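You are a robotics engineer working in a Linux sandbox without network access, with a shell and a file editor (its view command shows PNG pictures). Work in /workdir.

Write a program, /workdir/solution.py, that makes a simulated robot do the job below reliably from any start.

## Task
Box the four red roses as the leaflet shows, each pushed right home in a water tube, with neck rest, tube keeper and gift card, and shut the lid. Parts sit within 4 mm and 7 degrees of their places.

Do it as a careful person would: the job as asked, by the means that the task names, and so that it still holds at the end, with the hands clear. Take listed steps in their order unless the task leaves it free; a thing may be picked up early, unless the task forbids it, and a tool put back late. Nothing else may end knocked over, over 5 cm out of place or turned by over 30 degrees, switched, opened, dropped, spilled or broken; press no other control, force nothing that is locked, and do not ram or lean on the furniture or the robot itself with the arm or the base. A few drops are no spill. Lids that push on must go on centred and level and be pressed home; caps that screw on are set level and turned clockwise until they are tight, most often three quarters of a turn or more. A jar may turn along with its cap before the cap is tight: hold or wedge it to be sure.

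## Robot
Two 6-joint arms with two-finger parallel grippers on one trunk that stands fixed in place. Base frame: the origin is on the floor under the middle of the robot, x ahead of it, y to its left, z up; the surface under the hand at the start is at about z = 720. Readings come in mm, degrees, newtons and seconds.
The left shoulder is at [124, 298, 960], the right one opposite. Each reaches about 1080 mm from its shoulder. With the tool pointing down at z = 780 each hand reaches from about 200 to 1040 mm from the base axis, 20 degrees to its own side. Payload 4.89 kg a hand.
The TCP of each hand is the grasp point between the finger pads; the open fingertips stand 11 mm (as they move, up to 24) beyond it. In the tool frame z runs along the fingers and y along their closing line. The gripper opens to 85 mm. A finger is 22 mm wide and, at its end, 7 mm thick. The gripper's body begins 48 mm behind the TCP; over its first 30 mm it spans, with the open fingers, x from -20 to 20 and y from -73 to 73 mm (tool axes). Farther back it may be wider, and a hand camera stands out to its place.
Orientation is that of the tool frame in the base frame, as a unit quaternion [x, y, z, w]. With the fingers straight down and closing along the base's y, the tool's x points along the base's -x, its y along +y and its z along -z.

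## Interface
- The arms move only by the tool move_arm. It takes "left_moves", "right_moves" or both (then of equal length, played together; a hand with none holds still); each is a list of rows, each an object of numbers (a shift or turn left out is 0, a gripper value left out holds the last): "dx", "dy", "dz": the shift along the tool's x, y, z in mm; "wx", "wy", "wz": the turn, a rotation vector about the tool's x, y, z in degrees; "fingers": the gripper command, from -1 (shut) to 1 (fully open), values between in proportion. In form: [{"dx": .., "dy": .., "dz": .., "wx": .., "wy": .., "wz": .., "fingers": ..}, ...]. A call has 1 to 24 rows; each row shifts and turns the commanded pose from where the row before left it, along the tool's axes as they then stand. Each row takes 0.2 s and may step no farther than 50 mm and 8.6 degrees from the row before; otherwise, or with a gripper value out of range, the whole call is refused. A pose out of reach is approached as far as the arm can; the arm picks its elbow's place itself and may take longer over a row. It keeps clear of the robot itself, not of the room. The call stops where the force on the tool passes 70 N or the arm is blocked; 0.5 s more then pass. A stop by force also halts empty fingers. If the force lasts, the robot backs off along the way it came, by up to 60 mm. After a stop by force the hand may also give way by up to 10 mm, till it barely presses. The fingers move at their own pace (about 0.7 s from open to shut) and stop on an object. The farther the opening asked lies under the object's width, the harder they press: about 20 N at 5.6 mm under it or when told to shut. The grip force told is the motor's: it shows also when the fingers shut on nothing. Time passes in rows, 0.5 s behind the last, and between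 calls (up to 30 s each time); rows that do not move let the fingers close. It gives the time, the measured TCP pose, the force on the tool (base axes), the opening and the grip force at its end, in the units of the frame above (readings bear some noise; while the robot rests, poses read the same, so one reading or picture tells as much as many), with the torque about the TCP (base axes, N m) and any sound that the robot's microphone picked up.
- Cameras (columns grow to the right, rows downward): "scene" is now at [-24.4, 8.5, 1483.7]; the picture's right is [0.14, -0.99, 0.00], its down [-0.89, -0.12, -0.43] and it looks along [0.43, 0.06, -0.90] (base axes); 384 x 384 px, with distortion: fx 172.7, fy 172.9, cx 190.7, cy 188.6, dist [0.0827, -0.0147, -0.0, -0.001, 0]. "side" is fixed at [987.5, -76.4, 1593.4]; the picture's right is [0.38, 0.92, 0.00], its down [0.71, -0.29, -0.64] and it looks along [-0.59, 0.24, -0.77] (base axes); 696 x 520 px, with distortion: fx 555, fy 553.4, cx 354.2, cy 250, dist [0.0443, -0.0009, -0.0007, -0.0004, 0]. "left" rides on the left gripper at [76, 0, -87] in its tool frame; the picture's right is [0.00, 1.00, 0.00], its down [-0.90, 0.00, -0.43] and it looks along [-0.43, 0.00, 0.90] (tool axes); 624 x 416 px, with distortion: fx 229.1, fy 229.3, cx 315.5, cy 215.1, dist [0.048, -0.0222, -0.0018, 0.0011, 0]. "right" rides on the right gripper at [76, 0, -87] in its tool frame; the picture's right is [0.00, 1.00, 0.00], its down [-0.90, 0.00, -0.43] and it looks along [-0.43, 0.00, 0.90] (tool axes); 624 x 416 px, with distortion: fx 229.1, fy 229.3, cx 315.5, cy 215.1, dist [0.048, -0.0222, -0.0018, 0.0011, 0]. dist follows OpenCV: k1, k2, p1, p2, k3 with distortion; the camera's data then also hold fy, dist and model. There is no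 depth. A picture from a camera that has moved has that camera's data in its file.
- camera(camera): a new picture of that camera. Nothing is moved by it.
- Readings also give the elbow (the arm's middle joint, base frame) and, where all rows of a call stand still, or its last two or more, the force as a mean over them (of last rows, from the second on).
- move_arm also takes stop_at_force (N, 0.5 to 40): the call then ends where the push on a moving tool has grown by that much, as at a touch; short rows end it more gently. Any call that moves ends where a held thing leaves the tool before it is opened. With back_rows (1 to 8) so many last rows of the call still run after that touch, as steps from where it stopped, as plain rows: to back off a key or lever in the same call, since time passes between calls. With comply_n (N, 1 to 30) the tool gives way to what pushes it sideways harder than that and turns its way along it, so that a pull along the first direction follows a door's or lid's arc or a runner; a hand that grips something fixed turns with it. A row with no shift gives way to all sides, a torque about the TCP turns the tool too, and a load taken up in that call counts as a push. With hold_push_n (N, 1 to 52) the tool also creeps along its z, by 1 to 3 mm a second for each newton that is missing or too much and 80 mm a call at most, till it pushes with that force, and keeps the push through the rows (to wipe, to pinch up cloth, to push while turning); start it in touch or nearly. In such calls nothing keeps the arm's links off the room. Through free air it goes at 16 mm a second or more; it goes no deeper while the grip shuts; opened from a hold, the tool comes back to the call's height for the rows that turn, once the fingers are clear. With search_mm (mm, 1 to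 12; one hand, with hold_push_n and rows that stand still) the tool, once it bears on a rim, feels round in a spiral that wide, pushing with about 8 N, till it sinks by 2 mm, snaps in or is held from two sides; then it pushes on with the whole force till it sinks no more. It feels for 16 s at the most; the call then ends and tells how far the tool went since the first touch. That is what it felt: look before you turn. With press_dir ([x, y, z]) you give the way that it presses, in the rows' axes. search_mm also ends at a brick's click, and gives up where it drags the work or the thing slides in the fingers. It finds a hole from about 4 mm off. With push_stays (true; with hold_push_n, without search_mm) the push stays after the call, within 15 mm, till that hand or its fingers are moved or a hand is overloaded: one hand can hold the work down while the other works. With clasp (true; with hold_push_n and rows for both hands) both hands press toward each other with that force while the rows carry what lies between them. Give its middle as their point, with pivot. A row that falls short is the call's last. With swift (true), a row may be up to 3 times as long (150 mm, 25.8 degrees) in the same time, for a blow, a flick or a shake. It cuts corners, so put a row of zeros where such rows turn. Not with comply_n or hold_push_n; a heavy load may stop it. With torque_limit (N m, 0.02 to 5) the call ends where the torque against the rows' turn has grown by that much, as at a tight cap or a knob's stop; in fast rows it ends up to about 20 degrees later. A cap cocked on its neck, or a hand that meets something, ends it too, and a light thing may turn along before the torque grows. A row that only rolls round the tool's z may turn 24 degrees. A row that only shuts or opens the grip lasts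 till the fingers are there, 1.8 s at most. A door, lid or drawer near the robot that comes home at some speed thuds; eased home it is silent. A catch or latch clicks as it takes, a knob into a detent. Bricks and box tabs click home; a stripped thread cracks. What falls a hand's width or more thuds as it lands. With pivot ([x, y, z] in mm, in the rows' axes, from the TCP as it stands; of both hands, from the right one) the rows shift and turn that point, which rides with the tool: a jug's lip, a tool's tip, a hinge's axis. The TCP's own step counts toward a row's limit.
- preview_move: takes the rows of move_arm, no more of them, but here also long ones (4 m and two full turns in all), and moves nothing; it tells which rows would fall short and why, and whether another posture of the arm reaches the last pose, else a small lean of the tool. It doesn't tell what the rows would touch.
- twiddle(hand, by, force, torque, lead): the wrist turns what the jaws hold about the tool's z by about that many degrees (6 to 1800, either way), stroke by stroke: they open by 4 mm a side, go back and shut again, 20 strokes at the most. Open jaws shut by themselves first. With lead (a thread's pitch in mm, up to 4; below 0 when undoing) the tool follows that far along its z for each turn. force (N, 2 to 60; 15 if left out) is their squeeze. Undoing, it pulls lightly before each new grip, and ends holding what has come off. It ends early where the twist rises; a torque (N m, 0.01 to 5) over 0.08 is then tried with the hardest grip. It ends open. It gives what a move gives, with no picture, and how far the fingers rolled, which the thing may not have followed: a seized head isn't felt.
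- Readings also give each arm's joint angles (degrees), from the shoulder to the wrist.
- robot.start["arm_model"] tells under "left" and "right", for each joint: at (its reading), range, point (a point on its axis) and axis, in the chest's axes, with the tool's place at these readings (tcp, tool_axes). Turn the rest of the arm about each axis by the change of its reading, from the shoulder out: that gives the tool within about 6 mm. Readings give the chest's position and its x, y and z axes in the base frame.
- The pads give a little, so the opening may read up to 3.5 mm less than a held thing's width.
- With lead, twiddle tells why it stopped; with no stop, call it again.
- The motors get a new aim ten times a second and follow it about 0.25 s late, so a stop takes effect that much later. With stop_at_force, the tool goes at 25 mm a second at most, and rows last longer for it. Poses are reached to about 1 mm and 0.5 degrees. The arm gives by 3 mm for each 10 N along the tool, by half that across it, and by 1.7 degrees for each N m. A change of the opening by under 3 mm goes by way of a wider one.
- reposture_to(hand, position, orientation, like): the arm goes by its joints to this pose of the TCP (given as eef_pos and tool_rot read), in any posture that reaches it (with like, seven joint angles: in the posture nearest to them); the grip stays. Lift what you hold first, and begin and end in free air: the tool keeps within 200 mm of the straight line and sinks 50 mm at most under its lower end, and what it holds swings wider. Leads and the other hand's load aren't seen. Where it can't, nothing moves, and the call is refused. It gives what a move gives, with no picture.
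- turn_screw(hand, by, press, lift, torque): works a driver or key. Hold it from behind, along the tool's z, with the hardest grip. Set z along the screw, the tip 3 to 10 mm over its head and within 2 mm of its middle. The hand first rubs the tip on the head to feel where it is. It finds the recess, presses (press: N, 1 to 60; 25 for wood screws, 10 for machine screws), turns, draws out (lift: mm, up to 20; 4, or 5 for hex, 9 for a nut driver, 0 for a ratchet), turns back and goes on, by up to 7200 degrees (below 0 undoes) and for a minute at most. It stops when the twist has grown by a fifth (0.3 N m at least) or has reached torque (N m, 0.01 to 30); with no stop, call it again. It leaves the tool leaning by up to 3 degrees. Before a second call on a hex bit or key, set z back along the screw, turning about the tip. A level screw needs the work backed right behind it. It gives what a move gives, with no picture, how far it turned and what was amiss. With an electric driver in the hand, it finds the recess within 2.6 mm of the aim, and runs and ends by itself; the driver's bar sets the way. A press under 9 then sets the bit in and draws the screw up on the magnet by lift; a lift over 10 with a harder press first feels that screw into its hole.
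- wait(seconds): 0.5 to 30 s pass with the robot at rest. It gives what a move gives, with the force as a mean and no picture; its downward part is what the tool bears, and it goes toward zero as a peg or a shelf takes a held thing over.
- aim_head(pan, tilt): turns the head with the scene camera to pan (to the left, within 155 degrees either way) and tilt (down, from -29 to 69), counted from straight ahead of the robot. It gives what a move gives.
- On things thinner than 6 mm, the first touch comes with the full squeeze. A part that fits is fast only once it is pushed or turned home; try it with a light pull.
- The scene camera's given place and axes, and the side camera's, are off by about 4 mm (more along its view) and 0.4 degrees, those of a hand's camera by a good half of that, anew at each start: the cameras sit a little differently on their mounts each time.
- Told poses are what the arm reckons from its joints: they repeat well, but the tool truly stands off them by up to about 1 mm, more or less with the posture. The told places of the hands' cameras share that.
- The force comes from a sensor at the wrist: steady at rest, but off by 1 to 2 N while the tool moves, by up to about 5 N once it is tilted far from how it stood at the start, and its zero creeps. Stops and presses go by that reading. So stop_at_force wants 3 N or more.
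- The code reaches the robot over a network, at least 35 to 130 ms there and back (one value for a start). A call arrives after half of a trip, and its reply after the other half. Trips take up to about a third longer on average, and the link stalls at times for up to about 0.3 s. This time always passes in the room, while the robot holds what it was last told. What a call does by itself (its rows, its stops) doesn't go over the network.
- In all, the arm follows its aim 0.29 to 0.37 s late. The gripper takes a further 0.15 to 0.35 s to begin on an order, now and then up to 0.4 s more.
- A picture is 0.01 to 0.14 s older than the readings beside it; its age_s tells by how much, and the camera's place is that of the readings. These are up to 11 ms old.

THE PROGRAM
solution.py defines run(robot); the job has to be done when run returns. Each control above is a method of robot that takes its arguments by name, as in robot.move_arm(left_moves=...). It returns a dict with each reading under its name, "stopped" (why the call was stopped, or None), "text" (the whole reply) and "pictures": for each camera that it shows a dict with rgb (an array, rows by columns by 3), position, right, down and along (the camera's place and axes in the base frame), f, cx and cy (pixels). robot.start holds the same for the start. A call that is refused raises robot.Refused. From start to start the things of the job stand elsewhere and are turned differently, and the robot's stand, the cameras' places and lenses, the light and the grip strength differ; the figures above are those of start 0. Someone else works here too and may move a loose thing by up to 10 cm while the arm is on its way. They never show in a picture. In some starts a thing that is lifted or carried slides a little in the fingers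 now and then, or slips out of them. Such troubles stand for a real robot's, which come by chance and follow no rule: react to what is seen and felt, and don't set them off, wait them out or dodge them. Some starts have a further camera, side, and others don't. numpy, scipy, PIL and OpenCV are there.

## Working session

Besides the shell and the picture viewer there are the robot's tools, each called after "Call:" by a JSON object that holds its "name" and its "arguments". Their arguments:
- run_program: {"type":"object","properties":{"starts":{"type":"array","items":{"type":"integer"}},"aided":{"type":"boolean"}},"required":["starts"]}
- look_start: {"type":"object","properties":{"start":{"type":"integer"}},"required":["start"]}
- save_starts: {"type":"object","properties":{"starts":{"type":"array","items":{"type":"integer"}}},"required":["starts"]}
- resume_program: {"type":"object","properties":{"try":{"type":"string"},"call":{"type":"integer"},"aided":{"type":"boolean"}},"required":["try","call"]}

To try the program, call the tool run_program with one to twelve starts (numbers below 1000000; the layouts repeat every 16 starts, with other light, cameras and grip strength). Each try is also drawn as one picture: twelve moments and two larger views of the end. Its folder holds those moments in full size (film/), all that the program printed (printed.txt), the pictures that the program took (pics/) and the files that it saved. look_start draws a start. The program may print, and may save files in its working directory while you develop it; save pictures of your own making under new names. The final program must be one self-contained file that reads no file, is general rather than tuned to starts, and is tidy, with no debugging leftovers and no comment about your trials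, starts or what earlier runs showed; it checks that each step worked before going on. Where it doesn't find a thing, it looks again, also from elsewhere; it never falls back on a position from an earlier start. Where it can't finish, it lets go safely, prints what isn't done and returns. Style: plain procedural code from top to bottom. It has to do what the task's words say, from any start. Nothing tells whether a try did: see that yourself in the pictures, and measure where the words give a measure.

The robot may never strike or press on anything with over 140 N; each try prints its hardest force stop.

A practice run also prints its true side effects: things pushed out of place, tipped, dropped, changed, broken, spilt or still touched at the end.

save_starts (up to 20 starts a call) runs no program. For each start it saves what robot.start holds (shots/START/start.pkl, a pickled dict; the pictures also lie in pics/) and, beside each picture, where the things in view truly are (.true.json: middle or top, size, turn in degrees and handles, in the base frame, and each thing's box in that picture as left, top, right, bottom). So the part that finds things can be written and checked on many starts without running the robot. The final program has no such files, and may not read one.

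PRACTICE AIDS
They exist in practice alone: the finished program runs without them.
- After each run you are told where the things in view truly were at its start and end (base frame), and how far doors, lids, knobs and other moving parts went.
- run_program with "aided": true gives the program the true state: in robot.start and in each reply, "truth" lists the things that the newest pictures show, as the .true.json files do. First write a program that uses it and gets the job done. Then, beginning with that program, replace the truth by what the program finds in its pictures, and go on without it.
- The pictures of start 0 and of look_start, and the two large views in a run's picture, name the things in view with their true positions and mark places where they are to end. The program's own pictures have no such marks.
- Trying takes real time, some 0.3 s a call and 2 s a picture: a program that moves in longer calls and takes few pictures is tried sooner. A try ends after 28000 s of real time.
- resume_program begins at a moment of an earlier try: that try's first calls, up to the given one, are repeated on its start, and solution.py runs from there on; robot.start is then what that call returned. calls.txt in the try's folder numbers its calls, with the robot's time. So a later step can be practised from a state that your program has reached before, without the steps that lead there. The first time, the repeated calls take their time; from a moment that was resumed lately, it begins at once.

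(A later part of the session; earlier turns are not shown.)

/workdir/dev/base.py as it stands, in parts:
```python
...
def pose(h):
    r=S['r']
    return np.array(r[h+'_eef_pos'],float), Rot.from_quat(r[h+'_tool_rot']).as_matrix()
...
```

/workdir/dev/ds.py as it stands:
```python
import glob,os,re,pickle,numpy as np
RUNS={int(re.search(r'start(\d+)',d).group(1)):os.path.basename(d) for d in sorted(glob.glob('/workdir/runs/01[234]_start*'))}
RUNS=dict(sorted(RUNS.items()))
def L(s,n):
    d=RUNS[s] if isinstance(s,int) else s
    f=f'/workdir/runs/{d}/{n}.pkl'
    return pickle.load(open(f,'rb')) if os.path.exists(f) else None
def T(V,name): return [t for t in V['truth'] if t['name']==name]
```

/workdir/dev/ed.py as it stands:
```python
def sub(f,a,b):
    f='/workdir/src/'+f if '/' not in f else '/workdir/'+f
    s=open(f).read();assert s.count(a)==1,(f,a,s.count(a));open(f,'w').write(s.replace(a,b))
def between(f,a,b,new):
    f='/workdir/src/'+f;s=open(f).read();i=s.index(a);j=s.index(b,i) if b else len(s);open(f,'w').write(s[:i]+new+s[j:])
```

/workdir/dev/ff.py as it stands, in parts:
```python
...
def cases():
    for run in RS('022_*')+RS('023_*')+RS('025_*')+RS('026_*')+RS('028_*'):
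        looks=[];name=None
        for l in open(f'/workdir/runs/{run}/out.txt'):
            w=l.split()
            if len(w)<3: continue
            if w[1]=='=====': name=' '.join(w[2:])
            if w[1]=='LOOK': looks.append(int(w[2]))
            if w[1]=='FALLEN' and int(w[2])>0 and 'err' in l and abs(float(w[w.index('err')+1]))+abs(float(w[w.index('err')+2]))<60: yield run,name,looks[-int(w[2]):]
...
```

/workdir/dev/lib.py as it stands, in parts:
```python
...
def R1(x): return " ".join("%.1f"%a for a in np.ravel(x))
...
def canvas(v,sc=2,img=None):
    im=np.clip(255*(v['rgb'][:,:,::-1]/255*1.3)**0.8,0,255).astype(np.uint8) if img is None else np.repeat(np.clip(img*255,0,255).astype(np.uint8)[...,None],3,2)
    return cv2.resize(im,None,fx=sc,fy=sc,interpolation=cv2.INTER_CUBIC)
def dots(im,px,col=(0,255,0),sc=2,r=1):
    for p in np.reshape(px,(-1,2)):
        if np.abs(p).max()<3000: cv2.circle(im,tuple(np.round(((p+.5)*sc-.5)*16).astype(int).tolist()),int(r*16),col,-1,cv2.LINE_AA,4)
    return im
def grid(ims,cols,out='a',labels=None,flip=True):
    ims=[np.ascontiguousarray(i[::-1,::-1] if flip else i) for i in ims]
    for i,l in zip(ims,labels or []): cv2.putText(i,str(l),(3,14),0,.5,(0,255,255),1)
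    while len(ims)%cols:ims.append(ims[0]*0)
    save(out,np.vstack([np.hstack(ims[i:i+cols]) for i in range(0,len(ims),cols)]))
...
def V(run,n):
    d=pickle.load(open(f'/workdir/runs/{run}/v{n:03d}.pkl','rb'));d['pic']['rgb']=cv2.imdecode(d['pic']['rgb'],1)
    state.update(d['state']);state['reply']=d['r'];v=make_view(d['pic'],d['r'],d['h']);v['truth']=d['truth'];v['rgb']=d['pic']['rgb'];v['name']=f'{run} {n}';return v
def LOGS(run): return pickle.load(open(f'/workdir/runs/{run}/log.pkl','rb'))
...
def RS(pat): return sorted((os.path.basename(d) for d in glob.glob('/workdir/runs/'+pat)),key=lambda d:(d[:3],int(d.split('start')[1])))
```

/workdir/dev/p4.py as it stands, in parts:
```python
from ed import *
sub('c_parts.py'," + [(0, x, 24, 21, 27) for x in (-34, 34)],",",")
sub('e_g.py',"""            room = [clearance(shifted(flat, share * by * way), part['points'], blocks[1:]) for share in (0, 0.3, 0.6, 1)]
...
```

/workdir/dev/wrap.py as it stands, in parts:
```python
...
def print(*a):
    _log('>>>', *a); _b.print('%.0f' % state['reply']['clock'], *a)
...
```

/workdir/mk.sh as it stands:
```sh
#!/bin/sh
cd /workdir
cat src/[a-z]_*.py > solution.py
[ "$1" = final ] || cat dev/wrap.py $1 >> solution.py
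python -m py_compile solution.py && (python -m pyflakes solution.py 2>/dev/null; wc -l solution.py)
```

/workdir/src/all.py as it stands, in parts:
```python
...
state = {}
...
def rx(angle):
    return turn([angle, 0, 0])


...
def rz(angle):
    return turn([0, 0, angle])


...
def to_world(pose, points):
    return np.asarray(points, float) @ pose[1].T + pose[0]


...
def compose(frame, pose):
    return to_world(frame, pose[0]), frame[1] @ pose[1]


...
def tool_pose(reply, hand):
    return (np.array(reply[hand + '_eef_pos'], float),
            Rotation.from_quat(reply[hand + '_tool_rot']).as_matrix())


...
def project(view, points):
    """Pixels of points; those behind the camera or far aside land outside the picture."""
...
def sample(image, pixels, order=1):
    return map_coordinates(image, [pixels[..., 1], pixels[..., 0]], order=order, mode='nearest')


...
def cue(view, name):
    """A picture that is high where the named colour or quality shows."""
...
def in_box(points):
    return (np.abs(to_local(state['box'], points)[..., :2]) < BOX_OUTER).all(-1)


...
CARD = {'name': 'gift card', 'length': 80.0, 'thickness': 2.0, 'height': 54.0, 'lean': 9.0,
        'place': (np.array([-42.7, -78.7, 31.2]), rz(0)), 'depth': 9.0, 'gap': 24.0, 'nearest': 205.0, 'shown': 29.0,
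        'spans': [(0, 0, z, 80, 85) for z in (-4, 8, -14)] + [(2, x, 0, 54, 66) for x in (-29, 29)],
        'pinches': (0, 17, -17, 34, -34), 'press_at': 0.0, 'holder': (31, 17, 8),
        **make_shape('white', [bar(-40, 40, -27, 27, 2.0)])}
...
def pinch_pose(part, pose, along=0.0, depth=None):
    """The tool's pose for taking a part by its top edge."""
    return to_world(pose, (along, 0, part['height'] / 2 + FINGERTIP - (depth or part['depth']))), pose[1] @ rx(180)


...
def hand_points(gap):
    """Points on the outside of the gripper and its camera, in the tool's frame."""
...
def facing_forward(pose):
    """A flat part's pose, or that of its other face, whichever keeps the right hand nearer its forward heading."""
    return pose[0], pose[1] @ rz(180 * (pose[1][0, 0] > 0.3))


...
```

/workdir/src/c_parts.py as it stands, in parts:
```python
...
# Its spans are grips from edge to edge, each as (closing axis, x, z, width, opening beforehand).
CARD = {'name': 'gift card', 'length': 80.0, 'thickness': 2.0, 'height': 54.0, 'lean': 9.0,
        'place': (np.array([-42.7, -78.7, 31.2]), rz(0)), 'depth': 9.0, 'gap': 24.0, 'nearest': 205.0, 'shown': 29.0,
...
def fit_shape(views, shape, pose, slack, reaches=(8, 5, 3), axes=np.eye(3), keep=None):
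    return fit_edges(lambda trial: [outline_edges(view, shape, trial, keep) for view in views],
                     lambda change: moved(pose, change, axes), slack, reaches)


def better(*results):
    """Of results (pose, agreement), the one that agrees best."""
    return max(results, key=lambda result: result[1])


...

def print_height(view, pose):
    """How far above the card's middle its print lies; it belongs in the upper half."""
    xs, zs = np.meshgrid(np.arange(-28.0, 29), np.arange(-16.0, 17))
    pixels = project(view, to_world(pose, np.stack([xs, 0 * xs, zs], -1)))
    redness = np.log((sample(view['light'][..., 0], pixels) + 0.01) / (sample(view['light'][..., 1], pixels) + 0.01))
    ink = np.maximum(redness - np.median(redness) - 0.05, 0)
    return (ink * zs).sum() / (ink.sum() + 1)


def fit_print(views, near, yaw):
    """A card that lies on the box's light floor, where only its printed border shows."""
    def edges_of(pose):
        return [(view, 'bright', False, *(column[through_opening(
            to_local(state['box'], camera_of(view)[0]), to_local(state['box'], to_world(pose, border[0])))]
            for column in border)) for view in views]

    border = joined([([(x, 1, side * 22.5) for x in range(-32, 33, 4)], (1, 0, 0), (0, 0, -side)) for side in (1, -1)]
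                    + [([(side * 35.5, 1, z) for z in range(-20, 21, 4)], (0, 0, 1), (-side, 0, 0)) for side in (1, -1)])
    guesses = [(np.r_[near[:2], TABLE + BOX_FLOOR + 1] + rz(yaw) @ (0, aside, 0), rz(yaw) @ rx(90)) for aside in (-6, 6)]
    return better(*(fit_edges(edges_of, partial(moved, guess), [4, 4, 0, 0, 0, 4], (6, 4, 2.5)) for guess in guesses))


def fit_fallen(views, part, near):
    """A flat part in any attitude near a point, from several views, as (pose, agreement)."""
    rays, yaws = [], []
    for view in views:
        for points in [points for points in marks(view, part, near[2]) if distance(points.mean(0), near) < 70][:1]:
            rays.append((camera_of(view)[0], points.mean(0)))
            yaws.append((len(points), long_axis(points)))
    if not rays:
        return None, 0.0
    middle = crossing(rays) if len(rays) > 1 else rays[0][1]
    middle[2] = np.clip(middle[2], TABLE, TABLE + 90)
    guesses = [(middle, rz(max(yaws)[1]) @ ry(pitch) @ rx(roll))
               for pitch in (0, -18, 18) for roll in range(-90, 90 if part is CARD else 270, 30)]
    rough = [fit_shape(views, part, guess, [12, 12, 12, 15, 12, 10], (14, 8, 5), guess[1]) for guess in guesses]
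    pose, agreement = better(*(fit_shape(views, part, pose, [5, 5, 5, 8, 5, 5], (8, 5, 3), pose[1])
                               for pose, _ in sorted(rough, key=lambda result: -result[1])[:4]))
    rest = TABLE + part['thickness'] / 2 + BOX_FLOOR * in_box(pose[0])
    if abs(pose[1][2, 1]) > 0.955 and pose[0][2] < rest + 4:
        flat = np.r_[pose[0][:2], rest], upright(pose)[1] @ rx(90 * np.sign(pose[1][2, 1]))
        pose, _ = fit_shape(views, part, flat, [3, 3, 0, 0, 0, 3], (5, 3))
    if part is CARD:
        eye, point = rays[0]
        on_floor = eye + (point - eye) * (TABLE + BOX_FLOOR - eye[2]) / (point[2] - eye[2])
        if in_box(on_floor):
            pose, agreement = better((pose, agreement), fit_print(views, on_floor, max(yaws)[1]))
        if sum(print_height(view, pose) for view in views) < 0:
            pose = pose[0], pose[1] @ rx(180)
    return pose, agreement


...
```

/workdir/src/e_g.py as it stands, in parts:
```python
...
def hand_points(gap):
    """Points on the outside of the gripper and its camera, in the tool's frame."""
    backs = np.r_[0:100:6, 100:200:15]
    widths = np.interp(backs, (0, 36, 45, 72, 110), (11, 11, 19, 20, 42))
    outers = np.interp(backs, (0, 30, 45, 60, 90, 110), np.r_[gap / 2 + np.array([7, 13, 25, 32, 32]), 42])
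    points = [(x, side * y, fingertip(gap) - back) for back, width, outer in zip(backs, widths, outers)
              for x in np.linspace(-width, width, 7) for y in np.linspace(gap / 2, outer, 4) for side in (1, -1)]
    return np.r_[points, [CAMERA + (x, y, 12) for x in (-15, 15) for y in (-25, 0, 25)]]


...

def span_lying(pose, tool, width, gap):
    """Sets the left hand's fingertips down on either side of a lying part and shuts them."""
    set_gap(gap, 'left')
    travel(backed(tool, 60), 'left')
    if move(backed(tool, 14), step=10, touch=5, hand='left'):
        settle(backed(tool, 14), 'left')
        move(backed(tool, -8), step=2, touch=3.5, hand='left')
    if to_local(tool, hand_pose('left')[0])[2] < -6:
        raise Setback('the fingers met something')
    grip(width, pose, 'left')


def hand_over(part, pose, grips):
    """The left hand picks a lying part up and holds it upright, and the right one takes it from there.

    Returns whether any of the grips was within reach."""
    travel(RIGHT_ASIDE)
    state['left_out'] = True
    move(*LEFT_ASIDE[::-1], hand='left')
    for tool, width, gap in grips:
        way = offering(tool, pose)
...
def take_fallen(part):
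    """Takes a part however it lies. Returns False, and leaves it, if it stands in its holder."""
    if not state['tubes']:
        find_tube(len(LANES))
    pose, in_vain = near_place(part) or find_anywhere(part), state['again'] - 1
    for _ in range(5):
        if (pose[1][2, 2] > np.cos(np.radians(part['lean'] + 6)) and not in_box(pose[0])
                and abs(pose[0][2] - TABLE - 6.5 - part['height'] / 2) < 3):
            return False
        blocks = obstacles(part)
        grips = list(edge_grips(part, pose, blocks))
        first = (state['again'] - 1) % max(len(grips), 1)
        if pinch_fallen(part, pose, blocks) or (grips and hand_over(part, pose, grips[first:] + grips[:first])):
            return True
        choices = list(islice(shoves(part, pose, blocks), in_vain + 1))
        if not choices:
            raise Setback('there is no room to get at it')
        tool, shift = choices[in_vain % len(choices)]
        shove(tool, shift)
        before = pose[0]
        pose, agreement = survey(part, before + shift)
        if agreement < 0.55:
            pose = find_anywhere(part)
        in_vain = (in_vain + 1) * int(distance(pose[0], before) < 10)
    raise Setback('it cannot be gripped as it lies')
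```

View /workdir/pics/a.png

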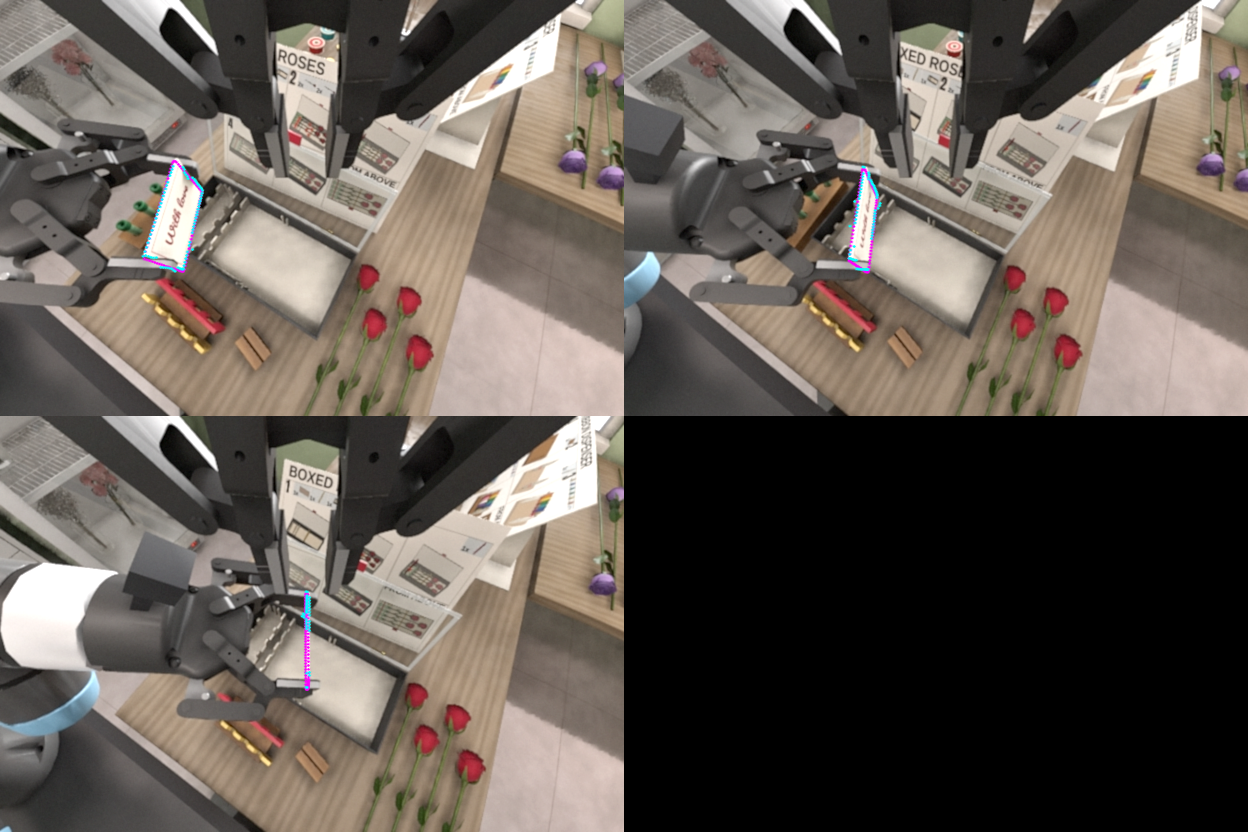

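```bash
cd /workdir/dev; cat > t1.py <<'E'
from lib import *
run='030_start7'
for n,tcp in ((28,(415.5,43.2,1098.4)),):
    v=V(run,n);L_=tool_pose(state['reply'],'left');print(L_)
    p=compose(L_,state['held']['left']['grasp'])
    R=(np.array(tcp),pinch_pose(CARD,facing_forward(p))[1])
    a=hand_points(80);b=hand_points(20)
    d,i=KDTree(to_world(L_,a)).query(to_world(R,b));k=d.argsort()[:4]
    for j in k: print(R1(d[j]),'left',R1(a[i[j]]),'right',R1(b[j]))
    im=canvas(v,2);dots(im,project(v,to_world(L_,a)),(0,255,0),2,1.2)
    v=V(run,27);im2=canvas(v,2);dots(im2,project(v,to_world(L_,a)),(0,255,0),2,1.2)
    grid([im[100:700,550:],im2[100:700,550:]],2)
E
python t1.py
```

```text
(array([ 415.8,   48.7, 1060.3]), array([[ 0.14, -0.87,  0.48],
       [-0.23, -0.5 , -0.84],
       [ 0.96,  0.  , -0.27]]))
11.4 left 91.0 25.0 -75.0 right 20.3 42.0 -66.7
11.5 left 91.0 25.0 -75.0 right 22.6 42.0 -72.7
11.6 left 91.0 0.0 -75.0 right 0.0 42.0 -66.7
11.8 left 91.0 0.0 -75.0 right 0.0 42.0 -72.7
```

View /workdir/pics/a.png

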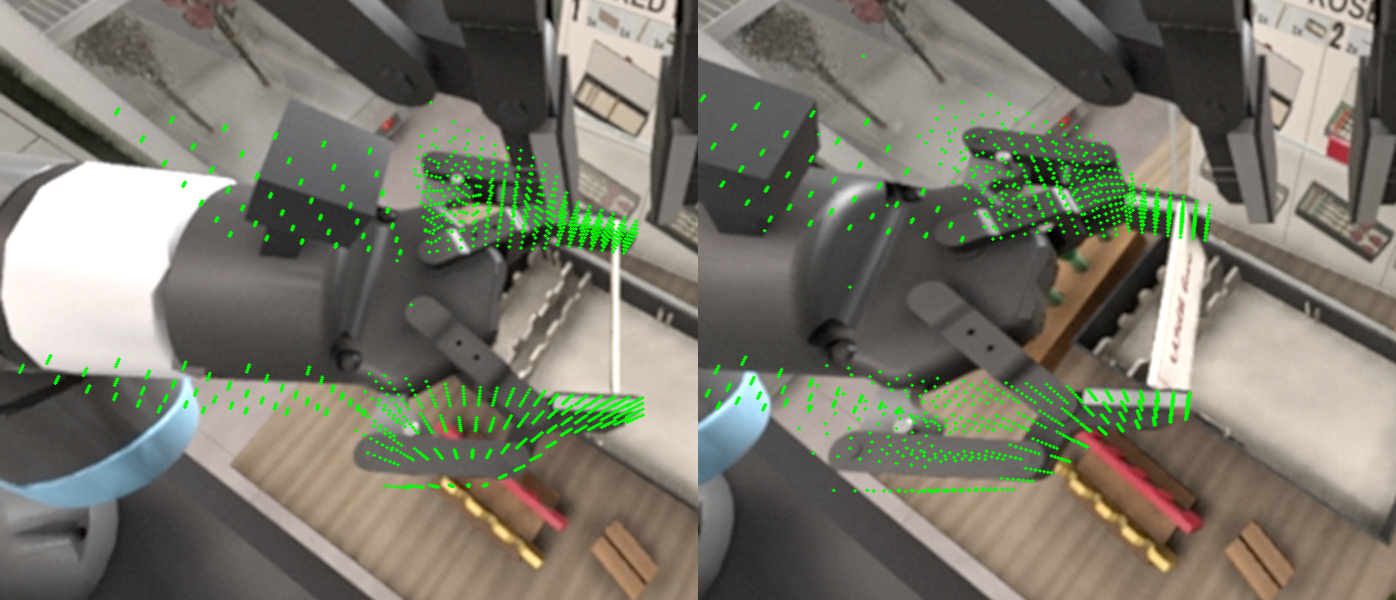

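```bash
cd /workdir/dev; cat > e1.py <<'E'
from ed import *
sub('e_g.py',"outers = np.interp(backs, (0, 30, 45, 60, 90, 110), np.r_[gap / 2 + np.array([7, 13, 25, 32, 32]), 42])",
"outers = np.interp(backs, (0, 30, 45, 60, 88, 115), np.r_[gap / 2 + np.array([7, 13, 25, 32]), 62 + gap / 8, 42])")
between('c_parts.py','def print_height','def fit_print','''def print_height(view, pose):
    """How far above the card's middle its print lies; it belongs in the upper half."""
    xs, zs = np.meshgrid(np.arange(-28.0, 29), np.arange(-14.0, 15))
    ink = sample(cue(view, 'ink'), project(view, to_world(pose, np.stack([xs, 0 * xs, zs], -1))))
    return (ink * zs).sum() / (ink.sum() + 20)


''')
sub('e_g.py',"if (pose[1][2, 2] > np.cos(np.radians(part['lean'] + 6)) and not in_box(pose[0])","if (pose[1][2, 2] > np.cos(np.radians(part['lean'] + 8)) and not in_box(pose[0])")
E
python e1.py; cat > t1.py <<'E'
from ff import *
def old(view, pose):
    xs, zs = np.meshgrid(np.arange(-28.0, 29), np.arange(-16.0, 17))
    pixels = project(view, to_world(pose, np.stack([xs, 0 * xs, zs], -1)))
    redness = np.log((sample(view['light'][..., 0], pixels) + 0.01) / (sample(view['light'][..., 1], pixels) + 0.01))
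    ink = np.maximum(redness - np.median(redness) - 0.05, 0)
    return (ink * zs).sum() / (ink.sum() + 1)
def cs():
    for run in RS('025_*')+RS('030_*'):
        looks=[];name=None
        for l in open(f'/workdir/runs/{run}/out.txt'):
            w=l.split()
            if len(w)<3: continue
            if w[1]=='=====': name=' '.join(w[2:])
            if w[1]=='LOOK': looks.append(int(w[2]))
            if name=='gift card' and w[1]=='FALLEN' and 'err' in w and float(w[3][2:])>0.55: yield run,looks[-int(w[2]):],w
for run,ns,w in cs():
    vs=[V(run,n) for n in ns];i=w.index('box');c=to_world(state['box'],[float(x) for x in w[i+1:i+4]]);tilt=float(w[i+5]);yaw=float(w[i+7]);tt=float(w[-1])
    best=better(*(fit_shape(vs,CARD,(c,rz(yaw)@rx(s*tilt)),[2,2,2,4,4,4],(5,3)) for s in (1,-1)))
    print(run,ns,'tilt',tilt,tt,'q %.2f'%best[1],'old',R1([old(v,best[0]) for v in vs]),'| new',R1([print_height(v,best[0]) for v in vs]))
for l in LOGS('030_start6'):
    if 'span_lying' in l[2] or ('hand_over' in l[2] and 138<l[1]<152):
        t=[x for x in (l[5] or []) if x['name']=='gift card']
        print(l[0],l[1],l[2][-30:],(R1(t[0]['centre']),t[0]['yaw'],t[0].get('tilt')) if t else '',(l[6] or '')[:60])
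E
python t1.py
```

```text
025_start2 [9, 10, 11] tilt 91.0 90.0 q 1.00 old -6.5 -4.6 -5.8 | new -5.6 -4.3 -4.4
025_start2 [18, 19, 20, 21] tilt 117.0 116.0 q 1.00 old 6.4 5.0 4.4 6.2 | new 6.2 5.2 4.5 5.6
025_start3 [26, 27, 28] tilt 11.0 12.0 q 0.71 old 5.9 -0.7 4.3 | new 3.7 0.9 4.0
025_start3 [29, 30, 31] tilt 89.0 90.0 q 0.96 old 4.6 4.9 5.4 | new 4.8 5.0 5.3
025_start3 [37, 38, 39] tilt 89.0 90.0 q 0.96 old 5.1 4.2 5.2 | new 5.2 5.3 5.2
025_start3 [42, 43, 44, 45] tilt 89.0 90.0 q 0.88 old 4.9 -2.1 2.4 5.3 | new 5.2 5.3 5.0 5.2
025_start4 [13, 14, 15] tilt 67.0 68.0 q 0.72 old 5.4 5.5 12.1 | new 3.6 3.8 -2.2
025_start5 [9, 10, 11] tilt 26.0 27.0 q 0.99 old 5.9 4.8 5.5 | new 5.3 4.5 5.3
025_start5 [12, 13, 14] tilt 29.0 30.0 q 1.00 old 6.2 4.8 5.2 | new 5.7 4.8 5.2
025_start5 [15, 16, 17, 18] tilt 29.0 31.0 q 0.89 old 5.7 6.1 4.8 5.4 | new 5.3 1.6 4.8 5.4
025_start5 [19, 20, 21, 22] tilt 33.0 34.0 q 0.89 old 5.8 3.7 4.5 5.1 | new 5.4 -0.0 4.6 5.1
025_start5 [25, 26, 27] tilt 33.0 34.0 q 1.00 old 6.2 5.0 5.4 | new 5.5 4.7 5.3
025_start9 [9, 10, 11, 12] tilt 110.0 109.0 q 1.00 old 5.6 4.8 5.8 5.3 | new 5.7 4.8 5.7 5.1
025_start13 [9, 10, 11] tilt 91.0 90.0 q 0.95 old -5.2 -5.4 -5.7 | new -5.1 -5.3 -5.3
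030_start2 [11, 12, 13] tilt 90.0 90.0 q 0.99 old -5.4 -5.1 -5.8 | new -5.5 -5.1 -5.7
030_start6 [14, 15, 16] tilt 86.0 86.0 q 0.98 old 4.9 5.6 4.6 | new 2.2 3.0 0.6
030_start6 [20, 21, 22] tilt 90.0 90.0 q 0.47 old 7.2 10.6 8.5 | new 5.7 8.0 6.4
030_start7 [20, 21, 22] tilt 10.0 10.0 q 0.87 old 4.8 -1.4 4.7 | new 0.8 -0.7 2.8
030_start7 [23, 24, 25] tilt 66.0 67.0 q 0.89 old 5.1 7.2 12.2 | new 4.4 4.7 0.6
030_start7 [33, 34, 35] tilt 67.0 67.0 q 0.91 old 5.0 6.3 4.9 | new 4.4 4.9 3.2
030_start9 [11, 12, 13, 14] tilt 117.0 116.0 q 1.00 old 5.6 4.9 6.0 6.1 | new 5.6 5.0 5.8 5.6
030_start14 [11, 12, 13, 14] tilt 179.0 3.0 q 0.67 old 12.5 -2.0 0.0 -3.5 | new 0.2 -1.8 0.6 -3.2
030_start14 [15, 16, 17, 18] tilt 173.0 9.0 q 0.74 old 11.1 -2.3 0.0 -2.9 | new -1.3 -2.2 0.8 -2.8
030_start14 [19, 20, 21, 22] tilt 171.0 4.0 q 0.64 old 10.4 -2.1 0.1 2.0 | new 4.3 -6.1 -0.8 2.2
030_start14 [23, 24, 25, 26] tilt 170.0 9.0 q 0.64 old 5.7 -4.2 1.3 -1.3 | new -0.1 -4.0 1.7 -1.0
030_start14 [27, 28, 29, 30] tilt 167.0 9.0 q 0.59 old 10.5 -4.8 0.3 0.3 | new -0.3 -5.4 0.8 1.0
030_start14 [31, 32, 33, 34] tilt 171.0 9.0 q 0.67 old 10.8 -4.1 0.0 -1.7 | new -0.4 -3.8 0.4 -1.2
030_start14 [42, 43, 44, 45] tilt 8.0 9.0 q 0.79 old 0.0 3.9 -5.0 2.2 | new 0.3 3.8 -0.8 0.6
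030_start16 [12, 13, 14] tilt 110.0 109.0 q 0.84 old 5.3 5.5 5.4 | new 5.4 5.6 4.0
030_start16 [18, 19, 20, 21] tilt 110.0 109.0 q 0.85 old 5.5 5.2 5.6 6.0 | new 5.4 5.4 5.5 5.5
move_arm 128.8 span_lying/move/move/play/play ('294.0 148.0 730.0', -79.0, 86) 
move_arm 131.4 span_lying/move/move/play/play ('294.0 148.0 730.0', -79.0, 86) 
move_arm 132.6 er/span_lying/settle/play/play ('294.0 148.0 730.0', -79.0, 86) 
move_arm 133.8 er/span_lying/settle/play/play ('294.0 148.0 730.0', -79.0, 86) 
move_arm 134.9 er/span_lying/settle/play/play ('294.0 148.0 730.0', -79.0, 86) 
move_arm 137.7 span_lying/move/move/play/play ('294.0 148.0 730.0', -79.0, 86) stopped in row 11 (left hand): the force on the tool changed
move_arm 139.9 over/span_lying/grip/play/play ('295.0 147.0 730.0', -79.0, 85) 
move_arm 141.5 /hand_over/move/move/play/play ('295.0 153.0 753.0', -79.0, 85) 
move_arm 147.0 /hand_over/move/move/play/play ('409.0 114.0 1046.0', 15.0, 82) 
move_arm 149.9 /hand_over/move/move/play/play ('411.0 21.0 725.0', -22.0, 90) stopped in row 11 (left hand): the held thing left the tool;
move_arm 151.3 ve/play/play/set_gap/play/play ('411.0 21.0 725.0', -22.0, 90) 
move_arm 211.0 span_lying/move/move/play/play ('411.0 21.0 725.0', -22.0, 90) 
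move_arm 213.8 span_lying/move/move/play/play ('411.0 21.0 725.0', -22.0, 90) 
move_arm 216.6 span_lying/move/move/play/play ('411.0 21.0 725.0', -22.0, 90) stopped in row 11 (left hand): the force on the tool changed
move_arm 219.7 over/span_lying/grip/play/play ('411.0 21.0 725.0', -22.0, 90) 
move_arm 222.1 n_lying/grip/set_gap/play/play ('410.0 21.0 725.0', -22.0, 90) 
```

```bash
cd /workdir/dev; cat > e1.py <<'E'
from ed import *
sub('c_parts.py',"if sum(print_height(view, pose) for view in views) < 0:","if sum(print_height(view, pose) for view in views) < -4 * pose[1][2, 2]:")
E
python e1.py; cd ..; ./mk.sh
```

```text
1685 solution.py
```

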